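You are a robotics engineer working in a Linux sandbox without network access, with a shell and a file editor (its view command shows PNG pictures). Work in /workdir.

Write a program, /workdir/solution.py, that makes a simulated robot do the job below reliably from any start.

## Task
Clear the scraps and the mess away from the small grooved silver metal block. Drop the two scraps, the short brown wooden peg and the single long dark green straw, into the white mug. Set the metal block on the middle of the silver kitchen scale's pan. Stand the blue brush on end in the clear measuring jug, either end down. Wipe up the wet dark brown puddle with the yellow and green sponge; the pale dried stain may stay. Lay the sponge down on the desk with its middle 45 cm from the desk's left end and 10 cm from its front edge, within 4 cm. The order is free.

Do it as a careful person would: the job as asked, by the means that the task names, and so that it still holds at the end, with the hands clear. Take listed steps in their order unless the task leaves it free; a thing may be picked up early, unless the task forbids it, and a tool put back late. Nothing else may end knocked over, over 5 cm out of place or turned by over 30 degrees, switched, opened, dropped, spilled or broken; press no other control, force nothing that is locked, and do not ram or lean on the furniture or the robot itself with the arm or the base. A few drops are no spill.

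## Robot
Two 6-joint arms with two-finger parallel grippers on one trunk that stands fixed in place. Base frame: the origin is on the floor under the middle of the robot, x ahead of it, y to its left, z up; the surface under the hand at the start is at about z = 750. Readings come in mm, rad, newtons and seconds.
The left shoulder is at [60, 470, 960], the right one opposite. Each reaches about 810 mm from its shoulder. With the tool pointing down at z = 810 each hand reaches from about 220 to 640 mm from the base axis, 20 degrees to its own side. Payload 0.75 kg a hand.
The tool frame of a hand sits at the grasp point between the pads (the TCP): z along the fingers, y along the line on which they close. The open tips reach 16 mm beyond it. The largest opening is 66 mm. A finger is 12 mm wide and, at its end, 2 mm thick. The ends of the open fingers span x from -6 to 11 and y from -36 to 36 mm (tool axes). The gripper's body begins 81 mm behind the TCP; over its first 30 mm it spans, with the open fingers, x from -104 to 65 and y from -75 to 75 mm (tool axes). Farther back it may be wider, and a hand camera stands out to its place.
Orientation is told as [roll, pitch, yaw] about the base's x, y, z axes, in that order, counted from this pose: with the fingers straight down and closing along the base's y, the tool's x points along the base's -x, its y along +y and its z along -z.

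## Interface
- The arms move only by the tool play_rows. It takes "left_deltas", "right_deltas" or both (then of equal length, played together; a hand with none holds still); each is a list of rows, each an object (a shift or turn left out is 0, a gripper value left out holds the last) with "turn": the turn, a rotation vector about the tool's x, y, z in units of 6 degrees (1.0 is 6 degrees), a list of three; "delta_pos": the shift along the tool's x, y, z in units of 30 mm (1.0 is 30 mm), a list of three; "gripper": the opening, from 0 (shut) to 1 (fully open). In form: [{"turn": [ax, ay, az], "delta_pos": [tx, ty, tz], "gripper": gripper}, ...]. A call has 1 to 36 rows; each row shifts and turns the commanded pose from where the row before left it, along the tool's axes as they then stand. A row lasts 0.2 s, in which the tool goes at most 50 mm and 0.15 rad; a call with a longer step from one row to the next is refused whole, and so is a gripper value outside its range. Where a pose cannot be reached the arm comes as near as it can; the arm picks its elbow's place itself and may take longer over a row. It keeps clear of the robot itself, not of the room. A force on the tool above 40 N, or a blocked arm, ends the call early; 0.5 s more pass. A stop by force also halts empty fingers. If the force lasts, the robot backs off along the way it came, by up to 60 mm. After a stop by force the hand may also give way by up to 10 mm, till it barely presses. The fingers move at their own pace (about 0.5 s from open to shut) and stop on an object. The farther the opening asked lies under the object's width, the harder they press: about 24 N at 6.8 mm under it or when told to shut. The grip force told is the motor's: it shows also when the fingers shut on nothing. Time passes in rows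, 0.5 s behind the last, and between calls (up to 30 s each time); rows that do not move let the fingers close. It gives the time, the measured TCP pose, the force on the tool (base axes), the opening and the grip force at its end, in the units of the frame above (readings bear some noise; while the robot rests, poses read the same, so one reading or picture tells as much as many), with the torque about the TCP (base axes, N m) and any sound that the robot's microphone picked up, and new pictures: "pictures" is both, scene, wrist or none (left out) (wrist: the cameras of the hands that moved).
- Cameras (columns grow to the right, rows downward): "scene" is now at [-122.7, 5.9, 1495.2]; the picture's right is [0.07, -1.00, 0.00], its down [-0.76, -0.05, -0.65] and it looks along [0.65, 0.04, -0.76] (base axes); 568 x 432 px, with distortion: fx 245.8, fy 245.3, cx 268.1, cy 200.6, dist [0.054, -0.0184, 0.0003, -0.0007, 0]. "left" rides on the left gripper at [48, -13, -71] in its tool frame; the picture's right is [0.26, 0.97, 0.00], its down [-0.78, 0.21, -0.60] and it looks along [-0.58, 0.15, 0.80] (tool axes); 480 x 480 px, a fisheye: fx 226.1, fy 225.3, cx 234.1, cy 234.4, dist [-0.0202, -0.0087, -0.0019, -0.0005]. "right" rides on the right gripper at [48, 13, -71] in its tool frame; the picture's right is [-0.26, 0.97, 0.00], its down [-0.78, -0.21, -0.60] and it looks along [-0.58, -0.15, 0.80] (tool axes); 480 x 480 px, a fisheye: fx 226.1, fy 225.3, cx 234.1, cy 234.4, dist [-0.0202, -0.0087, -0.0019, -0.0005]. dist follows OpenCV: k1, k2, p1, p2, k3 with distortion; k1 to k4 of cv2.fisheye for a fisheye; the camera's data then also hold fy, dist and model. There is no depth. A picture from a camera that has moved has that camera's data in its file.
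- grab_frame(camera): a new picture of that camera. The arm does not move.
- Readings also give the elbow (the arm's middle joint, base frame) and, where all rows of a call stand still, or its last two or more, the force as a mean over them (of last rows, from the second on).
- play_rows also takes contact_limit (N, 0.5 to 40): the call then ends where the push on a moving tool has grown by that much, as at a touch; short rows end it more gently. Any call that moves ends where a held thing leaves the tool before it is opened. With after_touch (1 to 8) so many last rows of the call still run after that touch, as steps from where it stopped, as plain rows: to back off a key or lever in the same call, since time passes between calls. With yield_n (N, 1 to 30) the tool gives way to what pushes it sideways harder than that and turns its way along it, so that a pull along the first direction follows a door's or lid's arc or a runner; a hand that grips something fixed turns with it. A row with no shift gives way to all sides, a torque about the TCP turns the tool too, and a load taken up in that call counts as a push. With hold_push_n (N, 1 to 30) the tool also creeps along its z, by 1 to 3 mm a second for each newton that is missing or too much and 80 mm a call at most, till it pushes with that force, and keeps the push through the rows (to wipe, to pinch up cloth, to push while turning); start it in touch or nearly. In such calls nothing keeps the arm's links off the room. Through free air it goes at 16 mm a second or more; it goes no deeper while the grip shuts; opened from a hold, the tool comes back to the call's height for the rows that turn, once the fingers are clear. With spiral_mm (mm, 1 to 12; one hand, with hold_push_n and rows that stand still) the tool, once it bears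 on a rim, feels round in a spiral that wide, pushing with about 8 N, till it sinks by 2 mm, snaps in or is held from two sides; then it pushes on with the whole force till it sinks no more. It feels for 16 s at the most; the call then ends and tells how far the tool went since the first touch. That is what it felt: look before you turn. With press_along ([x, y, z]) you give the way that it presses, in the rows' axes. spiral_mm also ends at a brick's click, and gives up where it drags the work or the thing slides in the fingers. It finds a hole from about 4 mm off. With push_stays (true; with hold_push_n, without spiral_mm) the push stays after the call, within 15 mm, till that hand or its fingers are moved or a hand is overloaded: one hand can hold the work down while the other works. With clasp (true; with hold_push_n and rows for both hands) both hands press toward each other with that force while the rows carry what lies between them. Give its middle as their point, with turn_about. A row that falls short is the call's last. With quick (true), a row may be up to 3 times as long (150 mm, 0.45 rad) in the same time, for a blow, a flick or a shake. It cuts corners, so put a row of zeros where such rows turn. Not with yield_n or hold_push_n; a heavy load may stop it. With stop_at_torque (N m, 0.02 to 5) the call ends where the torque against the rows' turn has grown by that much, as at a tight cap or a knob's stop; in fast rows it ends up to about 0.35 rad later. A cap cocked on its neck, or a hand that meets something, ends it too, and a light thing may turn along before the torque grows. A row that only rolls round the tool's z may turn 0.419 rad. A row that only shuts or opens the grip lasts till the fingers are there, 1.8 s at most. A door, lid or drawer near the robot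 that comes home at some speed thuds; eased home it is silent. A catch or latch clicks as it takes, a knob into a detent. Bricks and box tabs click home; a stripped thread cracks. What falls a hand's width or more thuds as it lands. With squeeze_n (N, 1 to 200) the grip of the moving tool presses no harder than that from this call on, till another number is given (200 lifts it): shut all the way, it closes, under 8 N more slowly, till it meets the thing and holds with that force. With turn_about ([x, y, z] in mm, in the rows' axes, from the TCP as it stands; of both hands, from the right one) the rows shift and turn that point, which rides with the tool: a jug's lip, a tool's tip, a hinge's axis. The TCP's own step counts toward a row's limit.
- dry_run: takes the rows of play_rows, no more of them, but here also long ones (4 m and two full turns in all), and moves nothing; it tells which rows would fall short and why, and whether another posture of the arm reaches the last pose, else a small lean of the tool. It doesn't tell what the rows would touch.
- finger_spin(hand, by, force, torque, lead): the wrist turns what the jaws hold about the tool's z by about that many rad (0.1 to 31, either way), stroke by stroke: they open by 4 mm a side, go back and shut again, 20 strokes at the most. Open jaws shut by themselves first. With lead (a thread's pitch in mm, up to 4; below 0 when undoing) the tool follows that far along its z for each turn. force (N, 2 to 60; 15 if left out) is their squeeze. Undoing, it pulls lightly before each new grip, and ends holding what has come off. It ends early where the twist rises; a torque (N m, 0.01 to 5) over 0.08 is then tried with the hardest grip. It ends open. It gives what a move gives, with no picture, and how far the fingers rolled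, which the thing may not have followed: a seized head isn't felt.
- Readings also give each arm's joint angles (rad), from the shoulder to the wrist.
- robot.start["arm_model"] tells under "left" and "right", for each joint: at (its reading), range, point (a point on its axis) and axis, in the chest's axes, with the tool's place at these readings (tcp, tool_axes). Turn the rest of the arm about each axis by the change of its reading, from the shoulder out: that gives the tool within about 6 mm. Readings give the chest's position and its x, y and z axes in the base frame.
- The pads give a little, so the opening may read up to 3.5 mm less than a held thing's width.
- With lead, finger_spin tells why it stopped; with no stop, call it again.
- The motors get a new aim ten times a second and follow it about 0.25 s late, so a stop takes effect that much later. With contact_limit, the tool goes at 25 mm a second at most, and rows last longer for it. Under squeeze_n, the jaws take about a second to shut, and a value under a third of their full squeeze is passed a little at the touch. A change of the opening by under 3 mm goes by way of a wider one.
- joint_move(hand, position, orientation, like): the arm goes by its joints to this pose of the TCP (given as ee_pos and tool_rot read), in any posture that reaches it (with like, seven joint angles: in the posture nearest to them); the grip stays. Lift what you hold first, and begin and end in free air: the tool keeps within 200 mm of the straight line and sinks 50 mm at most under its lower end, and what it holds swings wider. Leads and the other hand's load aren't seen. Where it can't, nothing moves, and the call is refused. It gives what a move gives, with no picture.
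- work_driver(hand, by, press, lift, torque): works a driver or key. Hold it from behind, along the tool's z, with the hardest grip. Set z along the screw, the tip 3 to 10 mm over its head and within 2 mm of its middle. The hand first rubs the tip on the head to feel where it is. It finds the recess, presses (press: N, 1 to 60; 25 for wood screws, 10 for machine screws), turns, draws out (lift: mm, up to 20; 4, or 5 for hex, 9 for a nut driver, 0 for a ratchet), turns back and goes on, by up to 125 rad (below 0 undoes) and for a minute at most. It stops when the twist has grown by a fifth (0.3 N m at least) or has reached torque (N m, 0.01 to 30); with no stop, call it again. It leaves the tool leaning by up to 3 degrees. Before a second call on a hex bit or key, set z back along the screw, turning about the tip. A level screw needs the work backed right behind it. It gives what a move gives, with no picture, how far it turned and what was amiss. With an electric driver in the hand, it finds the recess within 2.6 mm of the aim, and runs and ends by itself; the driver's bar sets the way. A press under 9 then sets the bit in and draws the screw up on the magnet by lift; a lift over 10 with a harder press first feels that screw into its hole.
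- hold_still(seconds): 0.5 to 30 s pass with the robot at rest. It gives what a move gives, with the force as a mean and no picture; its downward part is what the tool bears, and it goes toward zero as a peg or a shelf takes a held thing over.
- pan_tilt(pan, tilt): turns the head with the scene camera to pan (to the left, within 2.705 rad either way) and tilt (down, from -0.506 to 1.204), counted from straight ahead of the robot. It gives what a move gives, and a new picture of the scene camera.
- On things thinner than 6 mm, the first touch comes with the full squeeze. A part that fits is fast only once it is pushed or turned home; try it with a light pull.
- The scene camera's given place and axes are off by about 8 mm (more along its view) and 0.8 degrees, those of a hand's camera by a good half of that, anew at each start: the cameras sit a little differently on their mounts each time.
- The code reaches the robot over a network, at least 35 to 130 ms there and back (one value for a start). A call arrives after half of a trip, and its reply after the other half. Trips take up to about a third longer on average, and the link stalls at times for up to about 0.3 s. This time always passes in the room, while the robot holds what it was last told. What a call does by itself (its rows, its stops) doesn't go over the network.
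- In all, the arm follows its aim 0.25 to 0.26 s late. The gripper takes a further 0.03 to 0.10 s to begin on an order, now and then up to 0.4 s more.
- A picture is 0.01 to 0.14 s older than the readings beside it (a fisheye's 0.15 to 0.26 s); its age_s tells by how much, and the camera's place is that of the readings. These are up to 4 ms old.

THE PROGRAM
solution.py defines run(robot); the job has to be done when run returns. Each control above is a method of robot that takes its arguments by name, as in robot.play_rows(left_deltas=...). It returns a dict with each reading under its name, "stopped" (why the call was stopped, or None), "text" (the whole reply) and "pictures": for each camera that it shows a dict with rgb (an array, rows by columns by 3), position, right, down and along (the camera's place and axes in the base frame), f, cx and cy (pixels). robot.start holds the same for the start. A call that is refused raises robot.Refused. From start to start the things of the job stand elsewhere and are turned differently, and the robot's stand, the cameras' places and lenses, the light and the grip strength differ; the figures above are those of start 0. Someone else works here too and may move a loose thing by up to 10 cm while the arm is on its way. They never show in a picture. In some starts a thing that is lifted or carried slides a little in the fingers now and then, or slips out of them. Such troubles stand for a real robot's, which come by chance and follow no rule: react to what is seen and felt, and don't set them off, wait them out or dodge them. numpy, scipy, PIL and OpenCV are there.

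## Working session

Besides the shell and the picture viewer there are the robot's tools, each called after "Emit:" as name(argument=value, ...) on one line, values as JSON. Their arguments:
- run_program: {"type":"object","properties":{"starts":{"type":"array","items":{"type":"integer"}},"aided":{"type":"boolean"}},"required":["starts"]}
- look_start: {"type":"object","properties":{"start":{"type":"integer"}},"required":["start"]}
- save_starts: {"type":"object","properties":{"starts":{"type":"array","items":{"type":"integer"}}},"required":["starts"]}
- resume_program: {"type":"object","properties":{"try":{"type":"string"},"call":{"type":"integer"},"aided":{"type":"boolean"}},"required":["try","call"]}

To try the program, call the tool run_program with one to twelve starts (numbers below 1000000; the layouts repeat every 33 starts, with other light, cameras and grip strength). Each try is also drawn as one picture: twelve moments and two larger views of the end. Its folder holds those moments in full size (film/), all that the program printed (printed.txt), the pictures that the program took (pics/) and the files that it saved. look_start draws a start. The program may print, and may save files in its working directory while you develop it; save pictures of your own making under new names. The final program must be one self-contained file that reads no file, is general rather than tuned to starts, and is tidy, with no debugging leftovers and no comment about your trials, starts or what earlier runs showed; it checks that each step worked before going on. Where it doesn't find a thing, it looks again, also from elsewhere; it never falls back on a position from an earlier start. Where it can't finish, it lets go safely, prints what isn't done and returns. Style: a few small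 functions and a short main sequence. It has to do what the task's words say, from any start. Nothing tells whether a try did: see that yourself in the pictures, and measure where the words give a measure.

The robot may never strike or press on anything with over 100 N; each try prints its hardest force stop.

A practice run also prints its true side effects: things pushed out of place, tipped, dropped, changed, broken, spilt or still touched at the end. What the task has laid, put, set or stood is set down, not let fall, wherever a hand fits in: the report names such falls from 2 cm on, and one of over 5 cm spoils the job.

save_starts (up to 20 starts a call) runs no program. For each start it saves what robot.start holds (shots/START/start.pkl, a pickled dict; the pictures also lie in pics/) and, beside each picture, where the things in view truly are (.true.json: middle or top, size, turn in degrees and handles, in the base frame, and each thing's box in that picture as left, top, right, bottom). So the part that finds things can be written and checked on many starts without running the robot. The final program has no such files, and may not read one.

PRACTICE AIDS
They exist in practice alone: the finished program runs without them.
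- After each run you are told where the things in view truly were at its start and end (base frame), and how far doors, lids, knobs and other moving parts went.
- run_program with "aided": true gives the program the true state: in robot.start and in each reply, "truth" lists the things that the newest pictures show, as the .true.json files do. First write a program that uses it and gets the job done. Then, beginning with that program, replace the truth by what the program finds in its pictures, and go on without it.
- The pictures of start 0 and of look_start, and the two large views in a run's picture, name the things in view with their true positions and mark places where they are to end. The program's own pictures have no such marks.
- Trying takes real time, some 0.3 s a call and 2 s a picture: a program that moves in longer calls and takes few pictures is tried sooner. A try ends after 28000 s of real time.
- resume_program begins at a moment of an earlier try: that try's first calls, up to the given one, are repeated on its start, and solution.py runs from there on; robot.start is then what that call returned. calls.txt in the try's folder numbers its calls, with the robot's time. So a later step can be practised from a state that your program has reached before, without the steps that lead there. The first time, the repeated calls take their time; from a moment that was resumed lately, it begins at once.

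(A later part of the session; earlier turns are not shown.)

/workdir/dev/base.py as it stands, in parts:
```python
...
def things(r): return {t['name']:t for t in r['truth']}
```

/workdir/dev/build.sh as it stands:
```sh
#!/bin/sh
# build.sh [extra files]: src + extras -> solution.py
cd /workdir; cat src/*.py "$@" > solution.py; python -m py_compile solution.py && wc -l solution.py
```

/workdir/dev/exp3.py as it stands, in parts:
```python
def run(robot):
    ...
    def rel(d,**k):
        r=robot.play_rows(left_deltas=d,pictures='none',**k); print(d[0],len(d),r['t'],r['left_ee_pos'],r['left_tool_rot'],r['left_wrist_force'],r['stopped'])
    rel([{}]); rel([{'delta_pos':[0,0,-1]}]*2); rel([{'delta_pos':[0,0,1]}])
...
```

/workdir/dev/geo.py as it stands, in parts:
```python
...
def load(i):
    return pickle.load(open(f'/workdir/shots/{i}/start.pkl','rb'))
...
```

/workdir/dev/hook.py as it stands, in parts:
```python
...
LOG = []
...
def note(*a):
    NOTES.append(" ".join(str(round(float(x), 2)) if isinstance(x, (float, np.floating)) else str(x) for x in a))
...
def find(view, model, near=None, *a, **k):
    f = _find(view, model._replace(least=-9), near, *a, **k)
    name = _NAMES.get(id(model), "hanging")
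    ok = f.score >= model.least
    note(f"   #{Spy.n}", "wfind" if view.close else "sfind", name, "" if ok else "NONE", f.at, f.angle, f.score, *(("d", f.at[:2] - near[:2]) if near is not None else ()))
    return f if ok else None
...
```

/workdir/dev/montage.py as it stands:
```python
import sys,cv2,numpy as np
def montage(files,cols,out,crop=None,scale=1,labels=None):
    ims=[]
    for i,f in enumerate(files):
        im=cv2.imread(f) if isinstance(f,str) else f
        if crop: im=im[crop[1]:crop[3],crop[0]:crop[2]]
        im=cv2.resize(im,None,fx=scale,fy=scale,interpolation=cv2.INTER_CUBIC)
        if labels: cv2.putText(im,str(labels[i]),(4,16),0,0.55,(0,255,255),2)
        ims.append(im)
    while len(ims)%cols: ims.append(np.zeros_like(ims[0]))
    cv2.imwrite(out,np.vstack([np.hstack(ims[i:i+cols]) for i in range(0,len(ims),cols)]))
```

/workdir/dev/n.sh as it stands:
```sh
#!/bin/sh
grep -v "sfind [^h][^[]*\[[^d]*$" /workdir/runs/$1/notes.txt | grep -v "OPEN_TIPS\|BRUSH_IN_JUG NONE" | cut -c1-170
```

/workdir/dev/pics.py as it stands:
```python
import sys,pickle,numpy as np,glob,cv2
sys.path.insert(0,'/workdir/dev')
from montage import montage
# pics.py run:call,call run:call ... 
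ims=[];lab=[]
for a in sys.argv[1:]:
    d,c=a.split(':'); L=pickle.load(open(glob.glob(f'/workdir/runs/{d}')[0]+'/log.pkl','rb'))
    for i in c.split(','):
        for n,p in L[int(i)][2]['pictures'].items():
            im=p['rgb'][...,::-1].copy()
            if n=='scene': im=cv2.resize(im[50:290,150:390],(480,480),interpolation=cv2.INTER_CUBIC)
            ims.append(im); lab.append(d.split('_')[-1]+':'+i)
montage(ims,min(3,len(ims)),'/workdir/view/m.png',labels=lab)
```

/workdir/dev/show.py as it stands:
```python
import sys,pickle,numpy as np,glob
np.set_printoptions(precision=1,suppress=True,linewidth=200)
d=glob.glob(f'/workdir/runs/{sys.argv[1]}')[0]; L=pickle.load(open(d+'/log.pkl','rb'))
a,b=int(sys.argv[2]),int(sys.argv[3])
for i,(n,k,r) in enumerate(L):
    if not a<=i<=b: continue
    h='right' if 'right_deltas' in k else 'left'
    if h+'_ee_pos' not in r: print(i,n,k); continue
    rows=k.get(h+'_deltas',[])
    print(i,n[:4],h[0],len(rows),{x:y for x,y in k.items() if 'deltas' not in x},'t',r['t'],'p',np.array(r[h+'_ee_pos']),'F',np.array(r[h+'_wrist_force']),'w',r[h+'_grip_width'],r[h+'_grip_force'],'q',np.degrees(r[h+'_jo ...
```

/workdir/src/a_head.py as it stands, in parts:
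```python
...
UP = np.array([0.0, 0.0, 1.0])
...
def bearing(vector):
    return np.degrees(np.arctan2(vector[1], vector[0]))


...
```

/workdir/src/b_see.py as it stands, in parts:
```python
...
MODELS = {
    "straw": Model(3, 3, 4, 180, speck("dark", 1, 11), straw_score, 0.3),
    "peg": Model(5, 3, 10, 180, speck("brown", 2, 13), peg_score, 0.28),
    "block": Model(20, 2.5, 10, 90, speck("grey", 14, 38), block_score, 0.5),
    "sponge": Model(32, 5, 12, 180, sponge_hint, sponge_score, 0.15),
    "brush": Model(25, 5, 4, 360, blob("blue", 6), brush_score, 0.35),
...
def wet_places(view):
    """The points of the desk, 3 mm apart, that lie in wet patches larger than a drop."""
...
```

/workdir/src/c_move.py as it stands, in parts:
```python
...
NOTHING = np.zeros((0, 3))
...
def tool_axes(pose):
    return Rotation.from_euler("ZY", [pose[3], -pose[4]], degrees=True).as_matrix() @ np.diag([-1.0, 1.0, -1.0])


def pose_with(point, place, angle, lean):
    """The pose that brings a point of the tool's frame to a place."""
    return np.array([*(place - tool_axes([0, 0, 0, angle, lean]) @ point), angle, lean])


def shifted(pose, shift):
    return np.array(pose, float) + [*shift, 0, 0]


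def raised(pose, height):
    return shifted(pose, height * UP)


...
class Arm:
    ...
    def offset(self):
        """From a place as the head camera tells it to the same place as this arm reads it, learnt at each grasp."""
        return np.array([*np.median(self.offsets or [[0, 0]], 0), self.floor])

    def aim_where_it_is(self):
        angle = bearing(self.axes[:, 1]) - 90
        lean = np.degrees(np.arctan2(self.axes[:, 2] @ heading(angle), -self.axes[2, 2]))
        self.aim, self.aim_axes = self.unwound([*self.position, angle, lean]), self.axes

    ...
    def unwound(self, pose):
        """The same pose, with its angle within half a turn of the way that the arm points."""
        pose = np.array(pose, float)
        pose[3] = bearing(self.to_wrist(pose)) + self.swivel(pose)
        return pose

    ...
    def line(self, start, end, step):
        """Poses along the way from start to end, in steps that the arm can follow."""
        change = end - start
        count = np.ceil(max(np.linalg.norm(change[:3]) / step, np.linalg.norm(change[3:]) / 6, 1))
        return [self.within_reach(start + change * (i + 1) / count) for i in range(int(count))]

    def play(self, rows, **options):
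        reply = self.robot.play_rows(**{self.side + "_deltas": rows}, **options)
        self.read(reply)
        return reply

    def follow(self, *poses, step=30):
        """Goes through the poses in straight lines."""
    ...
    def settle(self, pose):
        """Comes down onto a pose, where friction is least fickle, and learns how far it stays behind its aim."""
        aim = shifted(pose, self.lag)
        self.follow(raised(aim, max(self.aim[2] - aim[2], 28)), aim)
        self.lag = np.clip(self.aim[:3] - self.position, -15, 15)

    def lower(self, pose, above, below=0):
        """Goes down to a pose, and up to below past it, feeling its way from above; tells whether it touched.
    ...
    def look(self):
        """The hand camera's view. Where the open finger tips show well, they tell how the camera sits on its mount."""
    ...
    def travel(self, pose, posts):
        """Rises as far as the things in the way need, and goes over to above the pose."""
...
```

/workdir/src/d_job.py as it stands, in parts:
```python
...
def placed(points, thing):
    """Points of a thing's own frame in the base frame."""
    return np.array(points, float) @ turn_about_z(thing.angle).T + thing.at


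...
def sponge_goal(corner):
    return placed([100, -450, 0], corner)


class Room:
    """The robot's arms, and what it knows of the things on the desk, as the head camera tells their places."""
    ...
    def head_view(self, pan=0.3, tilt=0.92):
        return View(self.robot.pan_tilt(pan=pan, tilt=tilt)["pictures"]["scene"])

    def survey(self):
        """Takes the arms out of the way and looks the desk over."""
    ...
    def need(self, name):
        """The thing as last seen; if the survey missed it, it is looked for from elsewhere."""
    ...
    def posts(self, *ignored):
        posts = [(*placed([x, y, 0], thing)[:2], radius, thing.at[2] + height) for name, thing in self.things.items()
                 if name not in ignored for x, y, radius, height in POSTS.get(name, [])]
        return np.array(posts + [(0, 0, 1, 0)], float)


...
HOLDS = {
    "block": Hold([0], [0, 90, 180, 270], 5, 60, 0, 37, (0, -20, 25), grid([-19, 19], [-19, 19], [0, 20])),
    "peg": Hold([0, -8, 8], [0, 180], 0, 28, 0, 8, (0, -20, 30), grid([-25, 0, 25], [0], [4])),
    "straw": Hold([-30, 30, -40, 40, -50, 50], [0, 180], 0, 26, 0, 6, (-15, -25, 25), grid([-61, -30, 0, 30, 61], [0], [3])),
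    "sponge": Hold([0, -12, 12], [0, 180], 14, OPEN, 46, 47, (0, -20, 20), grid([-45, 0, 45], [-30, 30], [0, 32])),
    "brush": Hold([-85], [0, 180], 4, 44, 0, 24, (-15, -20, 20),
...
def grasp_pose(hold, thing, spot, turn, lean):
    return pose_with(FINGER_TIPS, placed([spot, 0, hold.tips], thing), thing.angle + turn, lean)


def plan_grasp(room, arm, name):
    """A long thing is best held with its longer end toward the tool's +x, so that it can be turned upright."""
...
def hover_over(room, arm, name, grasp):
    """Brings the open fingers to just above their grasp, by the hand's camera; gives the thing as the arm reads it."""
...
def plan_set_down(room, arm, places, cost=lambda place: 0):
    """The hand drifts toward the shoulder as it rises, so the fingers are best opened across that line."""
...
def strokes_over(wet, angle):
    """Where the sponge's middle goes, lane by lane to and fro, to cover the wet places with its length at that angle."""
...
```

```bash
cd /workdir && python dev/show.py 015_start22 160 184; python dev/pics.py 015_start22:163,165,169,189,191,217; ls runs/015_start22/film; sh dev/n.sh 015_start20 | grep -n -i "sponge\|STOP" | head -40
```

```text
160 play l 3 {} t 299.1 p [ 245.9  599.5 1077.5] F [-4.4 -4.9 -6.1] w 65.5 0.0 q [-36. -25. 111.   1.  94. -36.] 
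161 play l 11 {} t 301.9 p [449.9 456.9 928.2] F [-13.7   1.4  -1.3] w 65.5 0.2 q [  1.  11. 102.   1.  68.  -2.] 
162 play l 3 {} t 303.1 p [461.1 455.9 895.6] F [3.9 1.5 7. ] w 65.5 0.0 q [  2.  15. 103.   1.  62.  -2.] 
163 grab_frame {'camera': 'left'}
164 play l 5 {} t 305.5 p [451.4 422.5 816.9] F [3.3 1.7 9.8] w 65.2 0.0 q [  6.  22. 110.   1.  47.  12.] 
165 grab_frame {'camera': 'left'}
166 play l 3 {} t 307.1 p [446.9 429.8 818. ] F [ 3.7 -0.5  6.6] w 65.5 0.2 q [  6.  21. 111.   1.  47.  12.] 
167 grab_frame {'camera': 'left'}
168 play l 2 {} t 308.5 p [446.9 433.  815.9] F [-2.7  1.1  5.9] w 65.5 0.0 q [  5.  21. 111.   1.  48.  12.] 
169 grab_frame {'camera': 'left'}
170 play l 3 {} t 310.2 p [446.6 432.8 815.2] F [-5.4  0.4  5.3] w 65.5 0.1 q [  5.  22. 111.   1.  47.  12.] 
171 play l 1 {} t 311.0 p [446.3 433.  811.2] F [-10.9  -0.7   5.1] w 65.5 0.0 q [  5.  22. 111.   1.  47.  12.] 
172 play l 1 {} t 311.8 p [447.7 433.5 807.5] F [-11.5  -0.2   4.5] w 65.5 0.0 q [  5.  23. 110.   1.  47.  12.] 
173 play l 1 {} t 312.5 p [448.6 434.3 804.4] F [-10.5   0.1   4.8] w 65.5 0.0 q [  5.  23. 110.   1.  46.  12.] 
174 play l 1 {} t 313.3 p [450.4 434.1 801.7] F [-14.1   0.2   4.9] w 65.5 0.0 q [  5.  24. 110.   1.  46.  12.] 
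175 play l 1 {} t 314.1 p [450.6 434.1 798.7] F [-14.6   0.4   4.5] w 65.5 0.0 q [  5.  25. 110.   1.  46.  12.] 
176 play l 1 {} t 314.9 p [451.8 435.  795.3] F [-11.2   1.    5.2] w 65.5 0.1 q [  5.  25. 110.   1.  45.  12.] 
177 play l 1 {} t 315.9 p [452.9 435.  792.3] F [-8.8  0.7  6.7] w 65.5 0.5 q [  5.  25. 110.   1.  45.  12.] 
178 play l 1 {} t 316.7 p [454.1 434.8 790.5] F [-3.1  1.7  7.4] w 65.5 0.4 q [  5.  26. 110.   1.  44.  12.] 
179 play l 1 {} t 317.5 p [454.9 433.5 788.9] F [2.2 2.  7.2] w 65.5 0.3 q [  5.  26. 110.   1.  44.  12.] 
180 play l 1 {} t 318.3 p [453.6 433.2 786.7] F [ 3.5 -0.2  8. ] w 65.5 0.2 q [  5.  26. 110.   1.  43.  12.] 
181 play l 3 {} t 319.7 p [453.5 433.2 786.3] F [1.5 0.6 9.7] w 46.7 3.6 q [  5.  26. 110.   1.  43.  12.] 
182 play l 34 {} t 321.0 p [446.6 433.5 825.5] F [ 3.4 -0.8  5.3] w 45.5 0.0 q [  5.  21. 109.   1.  51.  12.] stopped in row 4 (left hand): the held thing left the tool; the commanded p
183 play l 3 {} t 322.4 p [446.4 433.5 823.1] F [-1.1 -1.2  4.9] w 65.5 0.0 q [  5.  21. 109.   1.  51.  12.] 
184 play l 17 {} t 326.4 p [ 252.7  601.5 1073.3] F [10.3  7.1  5.2] w 65.5 0.0 q [-34. -23. 111.   0.  94. -34.] 
00_0s.png
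01_59s.png
02_92s.png
03_150s.png
04_204s.png
05_293s.png
06_410s.png
07_478s.png
08_532s.png
09_643s.png
10_718s.png
11_791s.png
2:#3 SURVEY t 7.3 ['block', 'brush', 'peg', 'sponge', 'straw'] wet 205
13:#26 SURVEY t 49.1 ['block', 'brush', 'peg', 'sponge', 'straw'] wet 203
19:#27 SURVEY t 60.0 ['block', 'brush', 'peg', 'sponge', 'straw'] wet 205
25:#28 SURVEY t 69.6 ['block', 'brush', 'peg', 'sponge', 'straw'] wet 203
31:#29 SURVEY t 79.9 ['block', 'brush', 'peg', 'sponge', 'straw'] wet 201
42:#56 SURVEY t 133.0 ['block', 'brush', 'sponge', 'straw'] wet 207
54:#84 SURVEY t 185.8 ['block', 'brush', 'sponge', 'straw'] wet 235
61:#90 SURVEY t 209.1 ['block', 'brush', 'sponge', 'straw'] wet 237
68:#96 SURVEY t 230.6 ['block', 'brush', 'sponge', 'straw'] wet 235
75:#102 SURVEY t 252.1 ['block', 'brush', 'sponge', 'straw'] wet 236
79:   #106 wfind sponge  [301.3 398.8 749.3] -52.8 0.74 d [2.8 6. ]
80:   #108 wfind sponge  [299.  400.8 749.3] -50.8 0.6 d [-2.2  2. ]
81:   #110 wfind sponge  [299.7 401.2 749.3] -52.4 0.72 d [0.6 0.4]
83:#122 STOP stopped in row 3 (left hand): the held thing left the tool; the commanded pose is now the measured one
84:#122 PICKED sponge left w 47.7 4.0 offset [ 3.3 -0.4] floor -0.71
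87:#123 STOP stopped in row 3 (left hand): the held thing left the tool; the commanded pose is now the measured one
88:PRINT #123 the left arm was stopped: stopped in row 3 (left hand): the held thing left the tool; the commanded pose is now the measured one
89:#124 STOP stopped in row 2 (left hand): the held thing left the tool; the commanded pose is now the measured one
90:PRINT #124 the left arm was stopped: stopped in row 2 (left hand): the held thing left the tool; the commanded pose is now the measured one
91:#125 STOP stopped in row 2 (left hand): the held thing left the tool; the commanded pose is now the measured one
92:PRINT #125 the left arm was stopped: stopped in row 2 (left hand): the held thing left the tool; the commanded pose is now the measured one
93:#126 STOP stopped in row 2 (left hand): the held thing left the tool; the commanded pose is now the measured one
94:PRINT #126 the left arm was stopped: stopped in row 2 (left hand): the held thing left the tool; the commanded pose is now the measured one
95:#127 STOP stopped in row 2 (left hand): the held thing left the tool; the commanded pose is now the measured one
96:PRINT #127 the left arm was stopped: stopped in row 2 (left hand): the held thing left the tool; the commanded pose is now the measured one
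100:   #132 wfind sponge  [295.8 406.6 749.3] -51.4 0.74 d [-25.  -12.2]
101:   #134 wfind sponge  [290.5 408.4 749.3] -50.8 0.67 d [-5.2  1.9]
102:   #136 wfind sponge  [290.3 409.4 749.3] -50.8 0.72 d [-0.2  1. ]
104:#148 STOP stopped in row 3 (left hand): the held thing left the tool; the commanded pose is now the measured one
105:#148 PICKED sponge left w 49.6 3.2 offset [-27.2 -15.6] floor -0.71
108:#149 STOP stopped in row 2 (left hand): the held thing left the tool; the commanded pose is now the measured one
109:PRINT #149 the left arm was stopped: stopped in row 2 (left hand): the held thing left the tool; the commanded pose is now the measured one
110:#153 STOP stopped in row 1 (left hand): the held thing left the tool; the commanded pose is now the measured one
111:PRINT #153 the left arm was stopped: stopped in row 1 (left hand): the held thing left the tool; the commanded pose is now the measured one
112:#154 STOP stopped in row 2 (left hand): the held thing left the tool; the commanded pose is now the measured one
113:PRINT #154 the left arm was stopped: stopped in row 2 (left hand): the held thing left the tool; the commanded pose is now the measured one
114:#155 STOP stopped in row 2 (left hand): the held thing left the tool; the commanded pose is now the measured one
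115:PRINT #155 the left arm was stopped: stopped in row 2 (left hand): the held thing left the tool; the commanded pose is now the measured one
116:#156 STOP stopped in row 2 (left hand): the held thing left the tool; the commanded pose is now the measured one
117:PRINT #156 the left arm was stopped: stopped in row 2 (left hand): the held thing left the tool; the commanded pose is now the measured one
```

View /workdir/view/m.png

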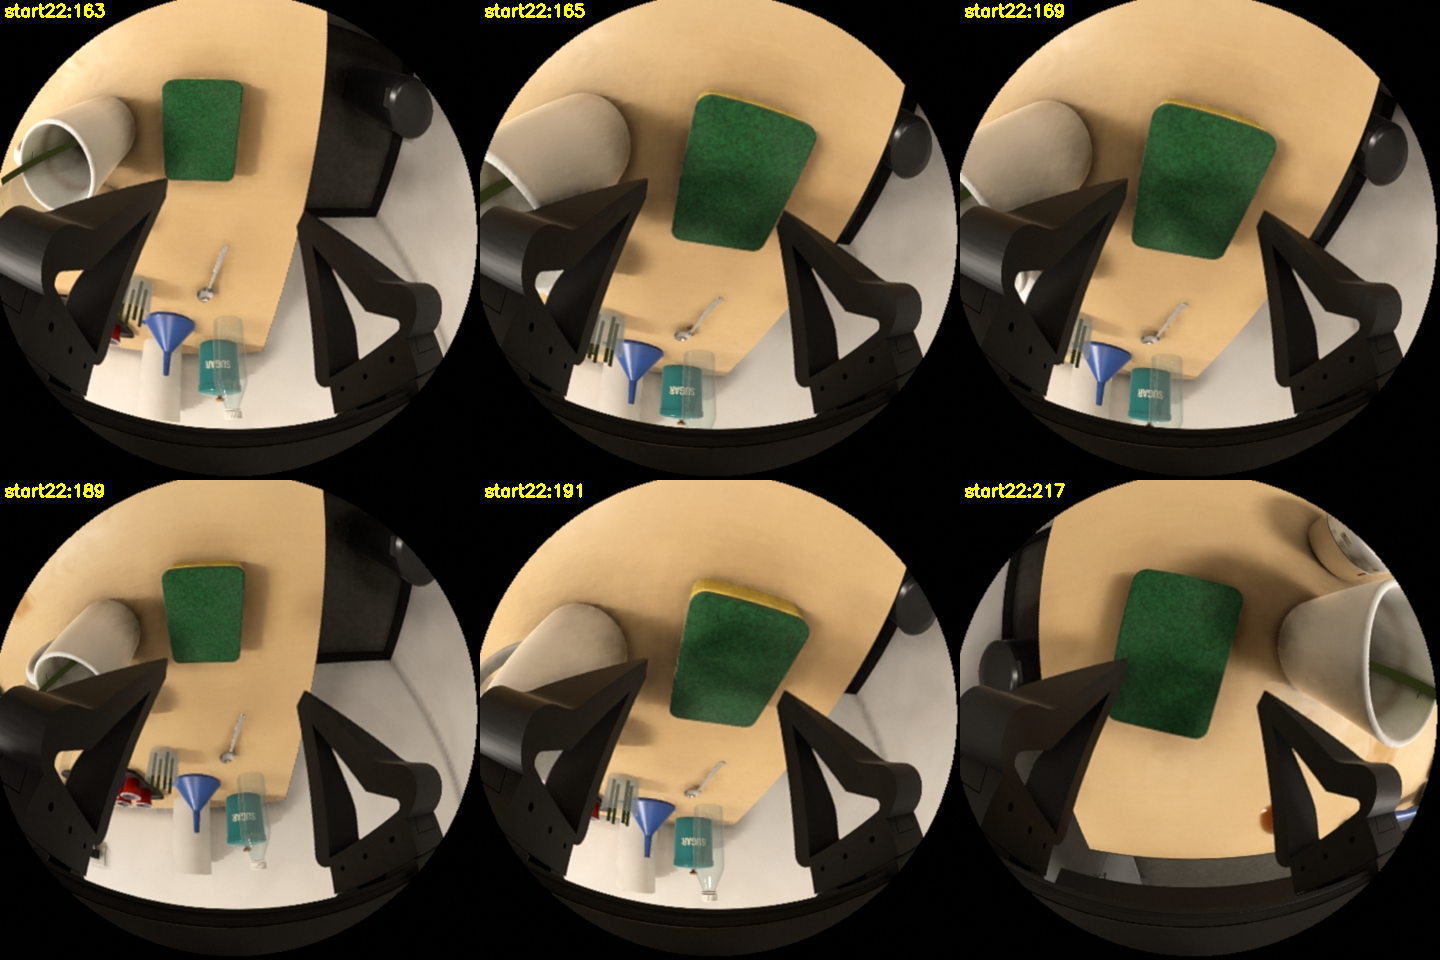

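```bash
cd /workdir && python dev/show.py 015_start22 119 129; python dev/show.py 015_start22 136 145;  python dev/show.py 015_start22 243 256; python dev/show.py 015_start20 118 128; python dev/pics.py 015_start22:106,148,151 015_start20:$(grep MUG_FROM runs/015_start20/notes.txt | sed 's/ *#\([0-9]*\).*/\1/' | head -3| paste -sd,); for s in 16 20 22; do grep "sfind \(peg\|straw\|block\) " runs/015_start$s/notes.txt | awk '{printf "%s %s ", $3, $NF} NR%3==0{printf "| "}'; echo; done
```

```text
119 play l 6 {} t 226.2 p [329.6 238.5 812.9] F [ 2.3 -2.4  5.4] w 65.5 0.1 q [ 43.  25. 107.  -5.  62. -13.] 
120 grab_frame {'camera': 'left'}
121 play l 3 {} t 228.8 p [330.  239.3 811.3] F [ 2.  -1.3  5.5] w 25.5 0.0 q [ 43.  25. 107.  -5.  62. -12.] 
122 play l 3 {} t 230.0 p [329.2 239.7 783.2] F [ 1.7 -1.8  7.2] w 25.5 0.1 q [ 43.  29. 108.  -5.  58. -12.] 
123 play l 1 {} t 230.8 p [329.1 240.  778.8] F [-0.3 -0.2  6. ] w 25.5 0.1 q [ 43.  30. 108.  -5.  57. -12.] 
124 play l 1 {} t 231.6 p [328.5 240.3 775.5] F [-3.4  2.2  5.8] w 25.5 0.1 q [ 43.  30. 108.  -5.  57. -12.] 
125 play l 1 {} t 232.4 p [327.6 241.  771.2] F [-9.3  7.7  6.2] w 25.5 0.0 q [ 43.  31. 108.  -5.  57. -12.] 
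126 play l 1 {} t 233.2 p [327.9 241.1 770.7] F [-15.8  14.6  14.1] w 25.8 1.3 q [ 43.  31. 108.  -5.  57. -12.] 
127 play l 1 {} t 234.0 p [328.2 240.9 770.6] F [-20.4  18.   21.1] w 26.4 2.3 q [ 43.  31. 107.  -5.  57. -12.] 
128 play l 1 {} t 235.1 p [329.7 241.3 770.8] F [ 1.9 -2.2  2.1] w 29.3 0.1 q [ 43.  31. 107.  -5.  58. -12.] stopped in row 1 (left hand): the force on the tool passed its limit at 40 
129 play l 23 {} t 240.3 p [ 246.2  597.9 1076.9] F [-9.1 -6.6 -7.1] w 26.4 0.0 q [-35. -25. 111.   1.  95. -36.] 
136 grab_frame {'camera': 'left'}
137 play l 3 {} t 261.6 p [327.7 237.  812.6] F [ 4.2 -3.3  5.9] w 26.1 0.1 q [ 43.  25. 107.  -4.  62. -12.] 
138 play l 3 {} t 262.8 p [329.  236.2 784.6] F [ 2.2 -2.7  5.5] w 26.1 0.1 q [ 43.  29. 108.  -4.  58. -12.] 
139 play l 1 {} t 263.5 p [329.6 237.2 781.1] F [ 2.5 -4.1  6. ] w 26.1 0.0 q [ 43.  29. 108.  -5.  57. -12.] 
140 play l 1 {} t 264.3 p [329.9 238.8 778.1] F [ 3.2 -3.8  6.4] w 26.1 0.1 q [ 43.  29. 108.  -5.  56. -12.] 
141 play l 1 {} t 265.1 p [329.7 238.9 775.9] F [ 2.3 -3.4  6.3] w 26.1 0.1 q [ 43.  30. 108.  -5.  56. -12.] 
142 play l 1 {} t 265.9 p [329.8 239.  772.8] F [ 2.  -3.1  6.1] w 26.1 0.0 q [ 43.  30. 108.  -5.  56. -12.] 
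143 play l 1 {} t 266.7 p [329.8 239.  770.7] F [ 2.4 -3.6  9.8] w 26.1 0.1 q [ 43.  30. 108.  -5.  55. -12.] 
144 play l 1 {} t 267.5 p [330.  239.2 770.6] F [ 6.7 -6.6 18.2] w 26.1 0.4 q [ 43.  30. 108.  -5.  55. -12.] 
145 play l 3 {} t 268.9 p [324.5 235.9 770.1] F [-4.1 -5.1 19.2] w 4.6 32.9 q [ 43.  30. 109.  -4.  55. -12.] 
243 play l 17 {} t 446.8 p [233.2 216.7 919.3] F [-6.1 10.3 -0.3] w 65.8 0.0 q [ 54.  -5. 124.   4.  57. 143.] 
244 play l 2 {} t 447.8 p [250.3 196.8 909. ] F [ 1.2 -2.2  6.8] w 65.8 0.1 q [ 53.  -0. 121.   3.  55. 143.] 
245 grab_frame {'camera': 'left'}
246 play l 6 {} t 450.0 p [226.7 199.7 827.4] F [ 2.7 -1.7  8.4] w 65.5 0.2 q [ 57.   8. 130.   3.  37. 158.] 
247 grab_frame {'camera': 'left'}
248 play l 2 {} t 451.2 p [236.9 209.  821.6] F [ 0.4 -4.   6.5] w 65.8 0.0 q [ 55.   8. 131.   3.  36. 156.] 
249 grab_frame {'camera': 'left'}
250 play l 3 {} t 452.9 p [236.7 209.6 820.1] F [0.  0.7 6.8] w 43.8 0.0 q [ 55.   9. 131.   3.  35. 156.] 
251 play l 3 {} t 454.1 p [240.2 207.9 791.8] F [ 2.3 -4.1  7.4] w 43.8 0.0 q [ 54.  14. 132.   4.  29. 155.] 
252 play l 1 {} t 454.9 p [239.4 208.6 786.9] F [-2.1  1.3  8.1] w 43.8 0.0 q [ 54.  15. 132.   4.  29. 155.] 
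253 play l 1 {} t 455.7 p [239.9 209.4 783.7] F [-5.2  4.2  6.6] w 43.8 0.0 q [ 54.  15. 132.   4.  28. 154.] 
254 play l 1 {} t 456.4 p [239.8 209.9 779.5] F [-7.2  6.6  6.2] w 43.8 0.1 q [ 54.  16. 132.   4.  28. 154.] 
255 play l 1 {} t 457.2 p [241.2 208.9 776. ] F [-7.4  9.3  6.6] w 43.8 0.0 q [ 54.  17. 131.   4.  28. 154.] 
256 play l 3 {} t 458.6 p [243.3 207.3 775.8] F [-7.7 10.4  3.4] w 23.8 32.9 q [ 54.  17. 131.   4.  28. 154.] 
118 play l 1 {} t 272.2 p [300.7 399.5 789. ] F [ 1.9 -1.   7. ] w 65.4 0.1 q [ 17.   8. 143.  -1.  29. -34.] 
119 play l 1 {} t 272.9 p [300.7 399.6 785.4] F [ 2.7 -0.1  6.9] w 65.4 0.1 q [ 17.   8. 143.  -1.  28. -34.] 
120 play l 1 {} t 273.7 p [300.9 399.4 783. ] F [ 1.9 -1.1  6.6] w 65.4 0.1 q [ 17.   9. 143.  -1.  27. -34.] 
121 play l 1 {} t 274.5 p [300.7 399.6 779.9] F [3.1 0.6 7.3] w 65.4 0.0 q [ 17.  10. 143.  -1.  27. -34.] 
122 play l 3 {} t 276.6 p [300.3 399.4 779.5] F [-2.8  0.5  0. ] w 47.7 4.0 q [ 16.  10. 143.  -0.  27. -35.] stopped in row 3 (left hand): the held thing left the tool; the commanded p
123 play l 10 {} t 277.8 p [298.1 400.2 803.9] F [ 3.3 -0.6  5.6] w 47.4 4.2 q [ 17.   5. 142.  -1.  33. -34.] stopped in row 3 (left hand): the held thing left the tool; the commanded p
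124 play l 3 {} t 278.6 p [298.5 400.3 807.1] F [-1.7 -0.1  5.9] w 49.6 3.7 q [ 17.   4. 142.  -1.  34. -34.] stopped in row 2 (left hand): the held thing left the tool; the commanded p
125 play l 2 {} t 279.8 p [296.7 401.1 825. ] F [ 1.2 -1.5  6.2] w 47.7 4.3 q [ 16.   1. 141.   0.  39. -36.] stopped in row 2 (left hand): the held thing left the tool; the commanded p
126 play l 2 {} t 280.7 p [295.5 401.5 825. ] F [ 4.  -1.  -0.1] w 49.9 2.9 q [ 16.   1. 141.  -0.  40. -35.] stopped in row 2 (left hand): the held thing left the tool; the commanded p
127 play l 2 {} t 281.6 p [294.7 401.4 826.3] F [-4.2 -0.1  2.7] w 43.4 4.7 q [ 16.   0. 141.  -0.  40. -35.] stopped in row 2 (left hand): the held thing left the tool; the commanded p
128 pan_ l 0 {'pan': 0.6, 'tilt': 0.8} t 282.8 p [295.3 401.2 826.2] F [ 0.1 -0.8  3. ] w 44.0 5.0 q [ 16.   0. 141.  -0.  40. -35.] 
straw 0.68 peg 0.48 block 0.86 | straw 0.68 peg 0.49 block 1.01 | straw 0.68 peg 0.33 block 0.93 | straw 0.66 peg 0.29 block 0.93 | straw 0.67 peg 0.48 block 0.91 | straw 0.67 peg 0.48 block 0.9 | straw 0.66 peg 0.52 block 0.91 | straw 0.67 peg 0.47 block 0.93 | straw 0.66 peg 0.5 block 0.91 | straw 0.67 peg 0.49 block 0.93 | straw 0.67 peg 0.52 block 0.9 | straw 0.67 peg 0.51 block 0.92 | straw 0.66 peg 0.5 block 0.92 | straw 0.67 peg 0.51 block 0.91 | straw 0.68 peg 0.5 block 0.91 | straw 0.67 peg 0.52 block 0.92 | straw 0.66 peg 0.51 block 0.91 | straw 0.66 peg 0.5 block 0.92 | straw 0.67 peg 0.5 block 0.89 | straw 0.66 peg 0.51 block 0.89 | straw 0.67 peg 0.52 block 0.9 | straw 0.67 peg 0.49 block 0.9 | straw 0.68 peg 0.5 block 1.0 | straw 0.67 peg 0.44 block 1.0 | straw 0.67 peg 0.48 block 1.02 | straw 0.66 peg 0.48 block 1.03 | straw 0.68 peg 0.45 block 1.03 | straw 0.68 peg 0.45 block 1.03 | straw 0.67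 peg 0.48 block 1.02 | straw 0.68 peg 0.48 block 1.01 | straw 0.67 peg 0.48 block 1.01 | straw 0.68 peg 0.49 block 1.0 | 
straw 0.66 peg 0.5 block 1.05 | straw 0.67 peg 0.53 block 0.55 | straw 0.67 peg 0.52 block 0.55 | straw 0.68 peg 0.52 block 0.54 | straw 0.68 peg 0.51 block 0.55 | straw 0.67 peg 0.19 block 0.55 | straw 0.32 peg 0.21 block 0.54 | straw 0.32 peg 0.2 block 0.54 | straw 0.31 peg 0.26 block 0.54 | straw 0.33 peg 0.25 block 0.54 | straw 0.56 peg 0.39 block 0.56 | straw 0.33 peg 0.24 block 0.52 | straw 0.32 peg 0.33 block 0.53 | straw 0.32 peg 0.33 block 0.54 | straw 0.32 peg 0.33 block 0.55 | straw 0.33 peg 0.36 block 0.55 | straw 0.31 peg 0.33 block 0.55 | straw 0.32 peg 0.34 block 0.53 | straw 0.33 peg 0.37 block 0.53 | straw 0.32 peg 0.35 block 0.54 | straw 0.33 peg 0.35 block 0.54 | 
straw 0.75 peg 0.47 block 0.96 | straw 0.76 peg 0.46 block 1.05 | straw 0.76 peg 0.46 block 0.47 | straw 0.75 peg 0.45 block 0.48 | straw 0.76 peg 0.21 block 0.48 | straw 0.75 peg 0.19 block 0.48 | straw 0.21 peg 0.19 block 0.48 | straw 0.2 peg 0.26 block 0.47 | straw 0.2 peg 0.22 block 0.47 | straw 0.21 peg 0.28 block 0.48 | straw 0.2 peg 0.29 block 0.47 | straw 0.21 peg 0.3 block 0.42 | straw 0.21 peg 0.3 block 0.42 | straw 0.23 peg 0.3 block 0.46 | straw 0.22 peg 0.27 block 0.46 | straw 0.23 peg 0.29 block 0.42 | 
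```

View /workdir/view/m.png

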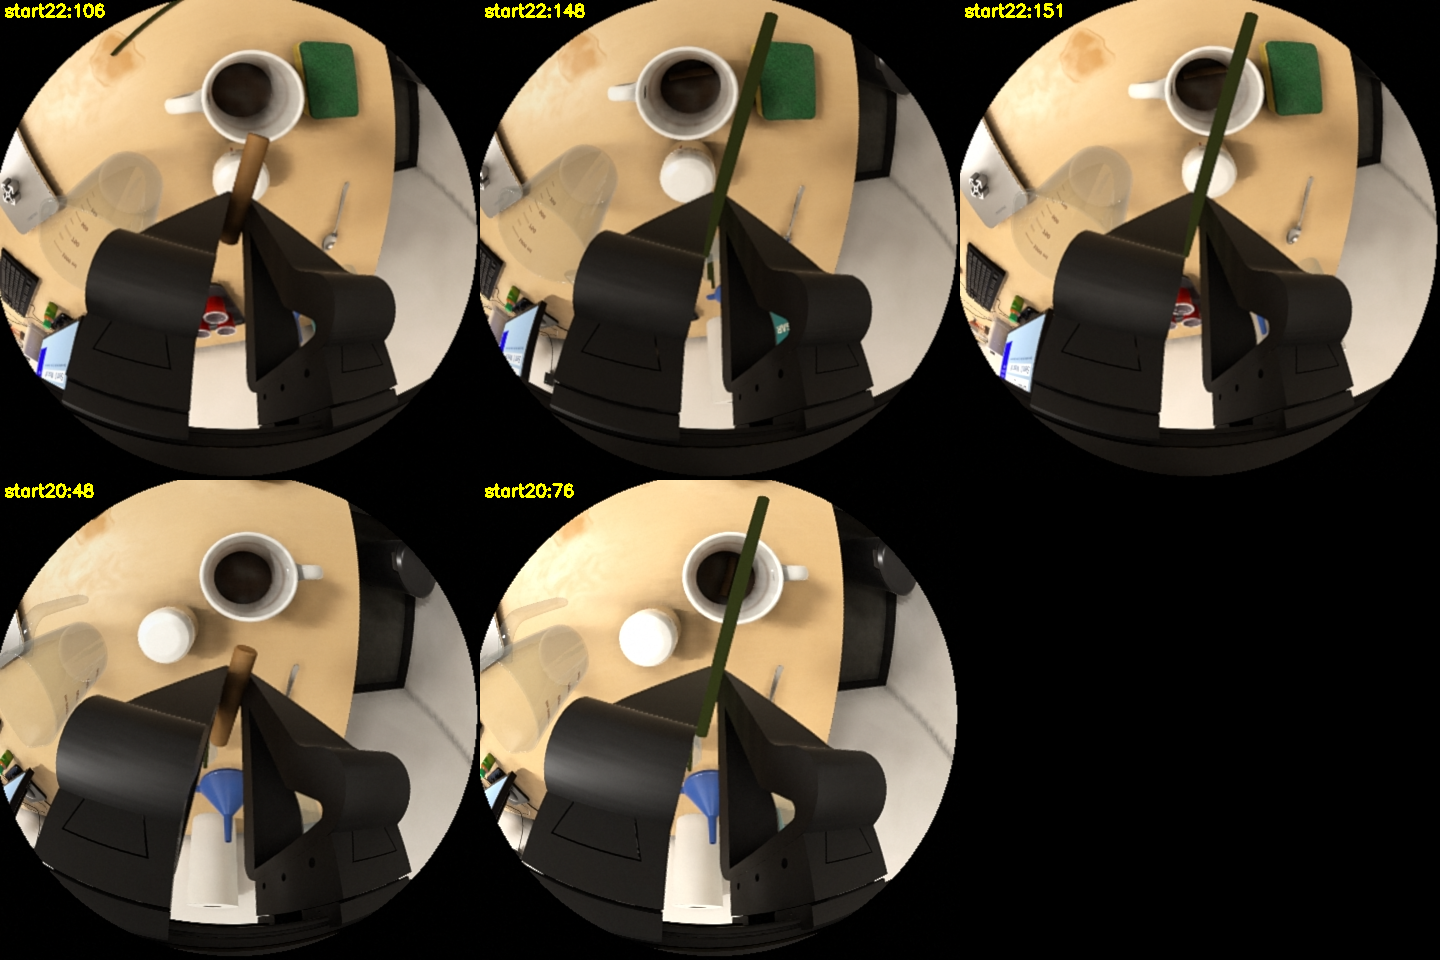

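```bash
cd /workdir && grep -l "hold_push" dev/*.py runs/*/solution.py src_v1/*; grep -n "hold_push\|squeeze_n\|contact_limit" dev/*.py runs/*/solution.py src_v1/* | cut -c1-220 | head -40; cat dev/base.py | head -80
```

```text
dev/exp3.py:12:    r=L.go([300,350,745],contact_limit=5,step=5); print(r['text'][:400]); 
dev/exp3.py:17:    rel([{'delta_pos':[0,0,1/6]}]*10,contact_limit=3)
runs/005_start0/solution.py:48:    r=L.go([300,350,745],contact_limit=5,step=5); print(r['text'][:400]); 
runs/005_start0/solution.py:53:    rel([{'delta_pos':[0,0,1/6]}]*10,contact_limit=3)
runs/008_start0/solution.py:393:        """Goes through the poses; tells whether a touch, which contact_limit asks for, ended the way early."""
runs/008_start0/solution.py:419:        return self.follow(raised(self.aim, height - self.position[2]), step=5, contact_limit=limit)
runs/008_start0/solution.py:422:        self.play([{"gripper": min(opening / 66, 1)}] + [{}] * 2, squeeze_n=force)
runs/009_start20/solution.py:429:        self.play([{"gripper": min(opening / 66, 1)}] + [{}] * 2, squeeze_n=force)
runs/010_start20/solution.py:444:        self.play([{"gripper": min(opening / 66, 1)}] + [{}] * 2, squeeze_n=force)
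runs/011_start20/solution.py:470:        self.play([{"gripper": min(opening / 66, 1)}] + [{}] * 2, squeeze_n=force)
runs/012_start20/solution.py:470:        self.play([{"gripper": min(opening / 66, 1)}] + [{}] * 2, squeeze_n=force)
runs/014_start20/solution.py:470:        self.play([{"gripper": min(opening / 66, 1)}] + [{}] * 2, squeeze_n=force)
runs/014_start5/solution.py:470:        self.play([{"gripper": min(opening / 66, 1)}] + [{}] * 2, squeeze_n=force)
src_v1/c_move.py:147:        self.play([{"gripper": min(opening / 66, 1)}] + [{}] * 2, squeeze_n=force)
import numpy as np, cv2, pickle, time
from scipy.spatial.transform import Rotation as Rot
R0=np.diag([-1.,1,-1])
def rot_of(rpy): return Rot.from_euler('xyz',rpy).as_matrix()@R0
def pose(r,h): return np.array(r[h+'_ee_pos'],float),rot_of(r[h+'_tool_rot'])
def down(yaw=0,lean=0):
    return Rot.from_euler('z',yaw,degrees=True).as_matrix()@Rot.from_euler('y',-lean,degrees=True).as_matrix()@R0
def rows_between(p0,Ra,p1,Rb,step=30,astep=0.12):
    rv=Rot.from_matrix(Ra.T@Rb).as_rotvec()
    n=int(max(1,np.ceil(np.linalg.norm(p1-p0)/step),np.ceil(np.linalg.norm(rv)/astep)))
    rows=[];R=Ra
    for i in range(n):
        rows.append({'turn':list(np.degrees(rv/n)/6),'delta_pos':list(R.T@(p1-p0)/n/30)})
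        R=R@Rot.from_rotvec(rv/n).as_matrix()
    return rows
LOG=[]
def log(tag,r):
    LOG.append((tag,r)); return r
def save(): pickle.dump(LOG,open('log.pkl','wb'))
np.set_printoptions(precision=1,suppress=True,linewidth=200)
class Hand:
    def __init__(s,robot,h):
        s.robot,s.h=robot,h; s.r=robot.start; s.p,s.R=pose(s.r,h)
    def go(s,p1,R1=None,pic='none',step=30,grip=None,tag='go',still=0,**k):
        p1=np.array(p1,float); R1=s.R if R1 is None else R1
        rows=rows_between(s.p,s.R,p1,R1,step)
        if grip is not None: rows[0]['gripper']=grip
        rows+=[{}]*still
        for i in range(0,len(rows),36):
            s.r=s.robot.play_rows(**{s.h+'_deltas':rows[i:i+36]},pictures=pic if i+36>=len(rows) else 'none',**k)
        s.p,s.R=p1,R1
        s.r['cmd']=(s.h,p1,R1); log(tag,s.r)
        q,Q=pose(s.r,s.h)
        if tag!="go" or s.r["stopped"]: print(s.r["t"],s.h,tag,'cmd',p1,'err',q-p1,np.degrees(Rot.from_matrix(Q@R1.T).as_rotvec()),s.r['stopped'],s.r[s.h+'_wrist_force'],s.r[s.h+'_grip_width'],s.r[s.h+'_grip_force'])
        return s.r
def things(r): return {t['name']:t for t in r['truth']}
```

```bash
cd /workdir && python dev/show.py 015_start20 14 25; python dev/show.py 015_start22 21 27; python dev/show.py 015_start22 259 273; cat runs/015_start20/notes.txt | head -12; ls runs/015_start20/film
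```

```text
14 play r 1 {} t 30.2 p [345.7  93.9 778.5] F [ 0.3 -0.5  4.5] w 60.1 0.1 q [65. 57. 54. -8. 50. 22.] 
15 play r 1 {} t 31.0 p [344.1  93.3 773.4] F [ -6.3 -14.1   4.7] w 60.1 0.1 q [65. 58. 54. -8. 50. 22.] 
16 play r 1 {} t 31.7 p [344.4  94.1 770. ] F [-10.2 -21.6   3.6] w 60.1 0.0 q [65. 58. 53. -8. 50. 22.] 
17 play r 3 {} t 33.1 p [345.   95.  770.2] F [-2.7 -8.3  3.2] w 36.9 32.6 q [65. 58. 53. -8. 50. 22.] 
18 play r 11 {} t 35.9 p [ 382.8 -113.6  831.5] F [10.2 12.7 -5.9] w 36.9 32.8 q [ 48.  25. 103.   0.  33.   0.] 
19 play r 3 {} t 37.0 p [ 386.8 -113.2  811.4] F [1.6 2.8 5.9] w 36.9 33.3 q [ 47.  27. 105.   1.  27.  -1.] 
20 play r 1 {} t 37.8 p [ 390.7 -110.4  810. ] F [-3.3 -0.1 16.1] w 36.9 33.5 q [ 47.  28. 105.   1.  25.  -1.] 
21 play r 1 {} t 38.6 p [ 391.4 -110.2  809.3] F [-0.3  1.7 17.8] w 36.9 33.1 q [ 47.  28. 105.   1.  25.  -1.] 
22 play r 1 {} t 39.4 p [ 390.9 -111.1  808. ] F [-0.2  0.5 17.9] w 36.9 32.8 q [ 47.  28. 105.   1.  24.  -1.] 
23 play r 3 {} t 41.6 p [ 390.6 -111.3  807.5] F [-0.6 -1.2 -2.3] w 64.8 0.2 q [ 47.  28. 105.   1.  24.  -1.] 
24 play r 8 {} t 43.7 p [ 379.8 -122.8  852. ] F [ 0.   1.2 -9. ] w 64.8 0.1 q [ 47.  22. 104.   1.  36.  -1.] 
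25 play r 19 {} t 48.1 p [ 252.7 -450.4 1079. ] F [9.7 2.  4.7] w 64.8 0.0 q [  5. -31. 115.   1.  96.   5.] 
21 play l 31 {} t 45.2 p [313.6 117.9 962.1] F [-13.5  17.2  -5.3] w 37.4 32.9 q [55. 27. 71. -1. 97. -2.] 
22 play l 7 {} t 47.2 p [314.4 115.6 797.4] F [ 3.  -3.3  4.5] w 37.4 33.1 q [55. 39. 84. -1. 72. -1.] 
23 play l 2 {} t 48.2 p [313.1 117.8 781.1] F [ 3.1 -5.5  9.5] w 37.4 32.9 q [55. 41. 85. -1. 69. -1.] 
24 play l 1 {} t 49.0 p [313.6 117.5 780.4] F [ 1.4 -4.2 11.4] w 37.1 32.8 q [55. 41. 85. -1. 69. -1.] 
25 play l 1 {} t 49.8 p [314.1 117.2 779.3] F [-0.9 -3.9 13. ] w 37.1 32.2 q [55. 41. 85. -1. 69. -1.] 
26 play l 3 {} t 51.1 p [315.1 119.9 773.5] F [ 1.6 -3.6  5.3] w 65.0 0.2 q [54. 41. 85. -1. 68. -1.] 
27 play l 8 {} t 53.3 p [310.9 127.  829.7] F [-0.2  2.4 -9.6] w 65.0 0.1 q [54. 36. 84. -1. 78. -1.] 
259 play l 3 {} t 470.9 p [ 517.5  141.4 1125.4] F [17.3 -3.8  3.1] w 23.8 33.1 q [ 16.  24.  73.  80.  72. -93.] 
260 pan_ l 0 {'pan': 0.3, 'tilt': 0.92} t 472.0 p [ 517.1  141.  1124.3] F [16.6 -3.2  3. ] w 23.8 33.3 q [ 16.  24.  74.  80.  72. -93.] 
261 play l 3 {} t 473.3 p [ 500.6  135.2 1138.6] F [18.8 -4.6  2.9] w 23.8 33.0 q [ 18.  21.  76.  79.  71. -91.] 
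262 pan_ l 0 {'pan': 0.3, 'tilt': 0.92} t 474.4 p [ 500.4  135.2 1138.2] F [19.  -5.5  2.1] w 23.8 33.6 q [ 18.  21.  76.  79.  71. -92.] 
263 play l 5 {} t 476.1 p [ 491.6  135.1 1098.9] F [7.2 0.5 4.8] w 23.8 32.8 q [  18.   21.   84.   83.   69. -102.] 
264 play l 1 {} t 476.9 p [ 491.7  134.8 1099. ] F [1.8 0.  5.5] w 23.8 32.8 q [  18.   21.   84.   83.   69. -102.] 
265 pan_ l 0 {'pan': 0.3, 'tilt': 0.92} t 477.9 p [ 491.7  134.8 1098.5] F [1.2 1.2 4.8] w 23.8 33.4 q [  18.   21.   85.   83.   69. -102.] 
266 play l 10 {} t 480.6 p [494.3 132.5 986.6] F [4.3 0.3 5.3] w 23.8 32.8 q [  18.   30.   93.   90.   68. -121.] 
267 play l 1 {} t 481.4 p [494.6 132.4 982.2] F [-0.3 -1.4  5.3] w 23.8 33.2 q [  18.   31.   93.   90.   68. -121.] 
268 play l 1 {} t 482.2 p [495.6 133.8 980.1] F [ 2.7 -3.3  4.9] w 23.8 33.7 q [  18.   31.   93.   90.   68. -122.] 
269 play l 1 {} t 482.9 p [494.9 134.2 979.7] F [ 5.1 -3.2  7.9] w 23.8 32.5 q [  18.   31.   93.   91.   68. -122.] 
270 play l 1 {} t 483.7 p [494.5 135.  979.7] F [ 3.2 -3.2  7.5] w 23.8 32.8 q [  18.   31.   93.   91.   68. -123.] 
271 play l 3 {} t 485.1 p [494.5 136.  975.7] F [ 2.4 -1.9  5.4] w 66.1 0.1 q [  18.   31.   93.   91.   68. -123.] 
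272 play l 11 {} t 487.9 p [494.5 243.8 979.3] F [18.6 -2.8 -6.9] w 66.1 0.1 q [   4.   28.   98.   83.   80. -123.] 
273 play l 23 {} t 493.1 p [ 251.1  600.4 1087.5] F [ -9.   -6.7 -10. ] w 66.1 0.1 q [-35. -24. 108.   1.  96. -35.] 
   #3 sfind straw  [317.3 214.5 750. ] -70.67 0.66
   #3 sfind peg  [359.5  22.  750. ] 1.67 0.5
   #3 sfind block  [347.7  96.1 750. ] -41.67 1.05
   #3 sfind sponge  [296.4 401.4 750. ] -58.0 0.49
   #3 sfind brush  [233.6  63.2 750. ] -89.33 0.8
   #3 sfind scale  [ 373.  -113.5  750. ] 0.0 0.56
   #3 sfind mug  [490.5 338.2 750. ] 0.0 0.22
   #3 sfind jug  [534.9  89.2 750. ] 0.0 0.49
   #3 sfind desk's corner  [217.8 501.8 750. ] -0.67 0.87
   #3 sfind BRUSH_IN_JUG NONE [561.7 124.7 750. ] 53.87 0.19 d [26.8 35.5]
   #3 wet 205 [253. 252.] [301. 300.]
#3 SURVEY t 7.3 ['block', 'brush', 'peg', 'sponge', 'straw'] wet 205
00_0s.png
01_36s.png
02_80s.png
03_127s.png
04_179s.png
05_231s.png
06_298s.png
07_385s.png
08_446s.png
09_477s.png
10_527s.png
11_573s.png
```

```bash
cd /workdir && cat > dev/exp6.py <<'E'

def run(robot):
    room = Room(robot); room.survey(); arm = room.left
    def show(tag, r=None):
        print(tag, "t", LOG[-1][2].get("t"), "p", arm.position, "aim", arm.aim[:3], "w", arm.opening, arm.squeeze, "F", LOG[-1][2].get("left_wrist_force"), *([{k: v for k, v in r.items() if k not in BASE and k != "taken"}, r["stopped"]] if r else []))
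    BASE = set(LOG[-1][2])
    # body limit
    for y in (50, 125, 200, 300, 400):
        out = []
        for z in (770, 820, 900):
          for angle in (-90, 90, 0):
            a = arm.unwound([330, y, z, angle, 0]); b = a - [200, 0, 0, 0, 0]
            rows = []; aim, axes = arm.aim, arm.aim_axes
            for pose in arm.line(aim, a, 200)[:15] + [a] + [a + (b - a) * (i + 1) / 20 for i in range(20)]:
                turn = Rotation.from_matrix(axes.T @ tool_axes(pose)).as_rotvec(degrees=True)
                rows.append({"turn": list(turn / 6), "delta_pos": list((pose - aim)[:3] @ axes / 30)}); aim, axes = pose, tool_axes(pose)
            r = robot.dry_run(left_deltas=rows)
            note("dry", y, z, angle, len(rows), r["text"][:400].replace("\n", " | "))
    hold = HOLDS["sponge"]; grasp = plan_grasp(room, arm, "sponge").detail
    thing = hover_over(room, arm, "sponge", grasp)
    deep = find(arm.look(), MODELS["sponge"], thing.at, 20, thing.angle, 3); print("depth", thing, deep)
    pose = grasp_pose(hold, thing, *grasp); show("hover")
    def push(n, force, rows=None):
        r = arm.play(rows or [{}] * n, hold_push_n=force, press_along=list(-UP @ arm.aim_axes)); show(f"push {force}", r); return r
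    r = push(18, 2); note(r["text"])
    floor = arm.position[2] - (pose[2] - hold.tips); print("floor", floor)
    r = arm.play([{}] * 2); show("still")
    arm.aim_where_it_is()
    arm.follow(raised(arm.aim, 40), step=10); show("up40")
    arm.settle(raised(pose, floor + 25)); show("settle")
    arm.lower(raised(pose, floor - 2), 5); show("low")
    r = arm.play([{"gripper": 0}] + [{}] * 5, squeeze_n=8); show("sq8", r); arm.look()
    for f in (8, 12, 8):
        r = arm.play([{"gripper": 0}] + [{}] * 5, squeeze_n=f); show(f"sq{f}", r)
    arm.load = (placed(hold.body, thing) + floor * UP - arm.position) @ tool_axes(pose); arm.floor = floor
    arm.offsets.append((thing.at - room.things.pop("sponge").at)[:2]); arm.picked_at = np.array([*arm.position, *pose[3:]])
    arm.follow(raised(arm.aim, 70)); show("lift"); arm.look(); room.head_view()
    wet = room.wet; sole = arm.load[::2].mean(0)
    angle = arm.picked_at[3] + bearing(wet.mean(0) - arm.shoulder) - bearing(arm.picked_at[:3] - arm.shoulder)
    poses = [shifted(pose_with(sole, place, angle, arm.picked_at[4]), arm.offset()) for place in strokes_over(wet, angle)]
    print("first", poses[0], len(poses))
    goal = plan_set_down(room, arm, [sponge_goal(room.need("desk's corner"))])
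    for attempt in range(2):
        arm.travel(raised(poses[0], 55), room.posts()); arm.settle(raised(poses[0], 25)); show("over")
        push(12, 3); arm.look()
        way = [p for a, b in zip(poses[:5], poses[1:5]) for p in arm.line(a, b, 10)]
        rows = [{"delta_pos": list((b - a)[:3] @ arm.aim_axes / 30)} for a, b in zip([poses[0]] + way, way)]
        push(0, 3, rows[:36]); arm.look()
        arm.aim_where_it_is(); arm.follow(raised(arm.aim, 80), step=15); show("up")
        arm.travel(raised(goal, 55), room.posts())
        print("wet", len(wet_places(room.head_view())))
    arm.settle(raised(goal, 25)); show("goal"); push(12, 1); arm.aim_where_it_is()
    r = arm.play([{"gripper": 1}] + [{}] * 3, squeeze_n=200); show("open", r); arm.load = NOTHING; arm.look()
    arm.follow(raised(arm.aim, 80), step=10); show("up"); arm.look()
    room.wiped = True; room.survey()
E
dev/build.sh dev/exp6.py dev/hook.py
```

```text
1078 solution.py
```

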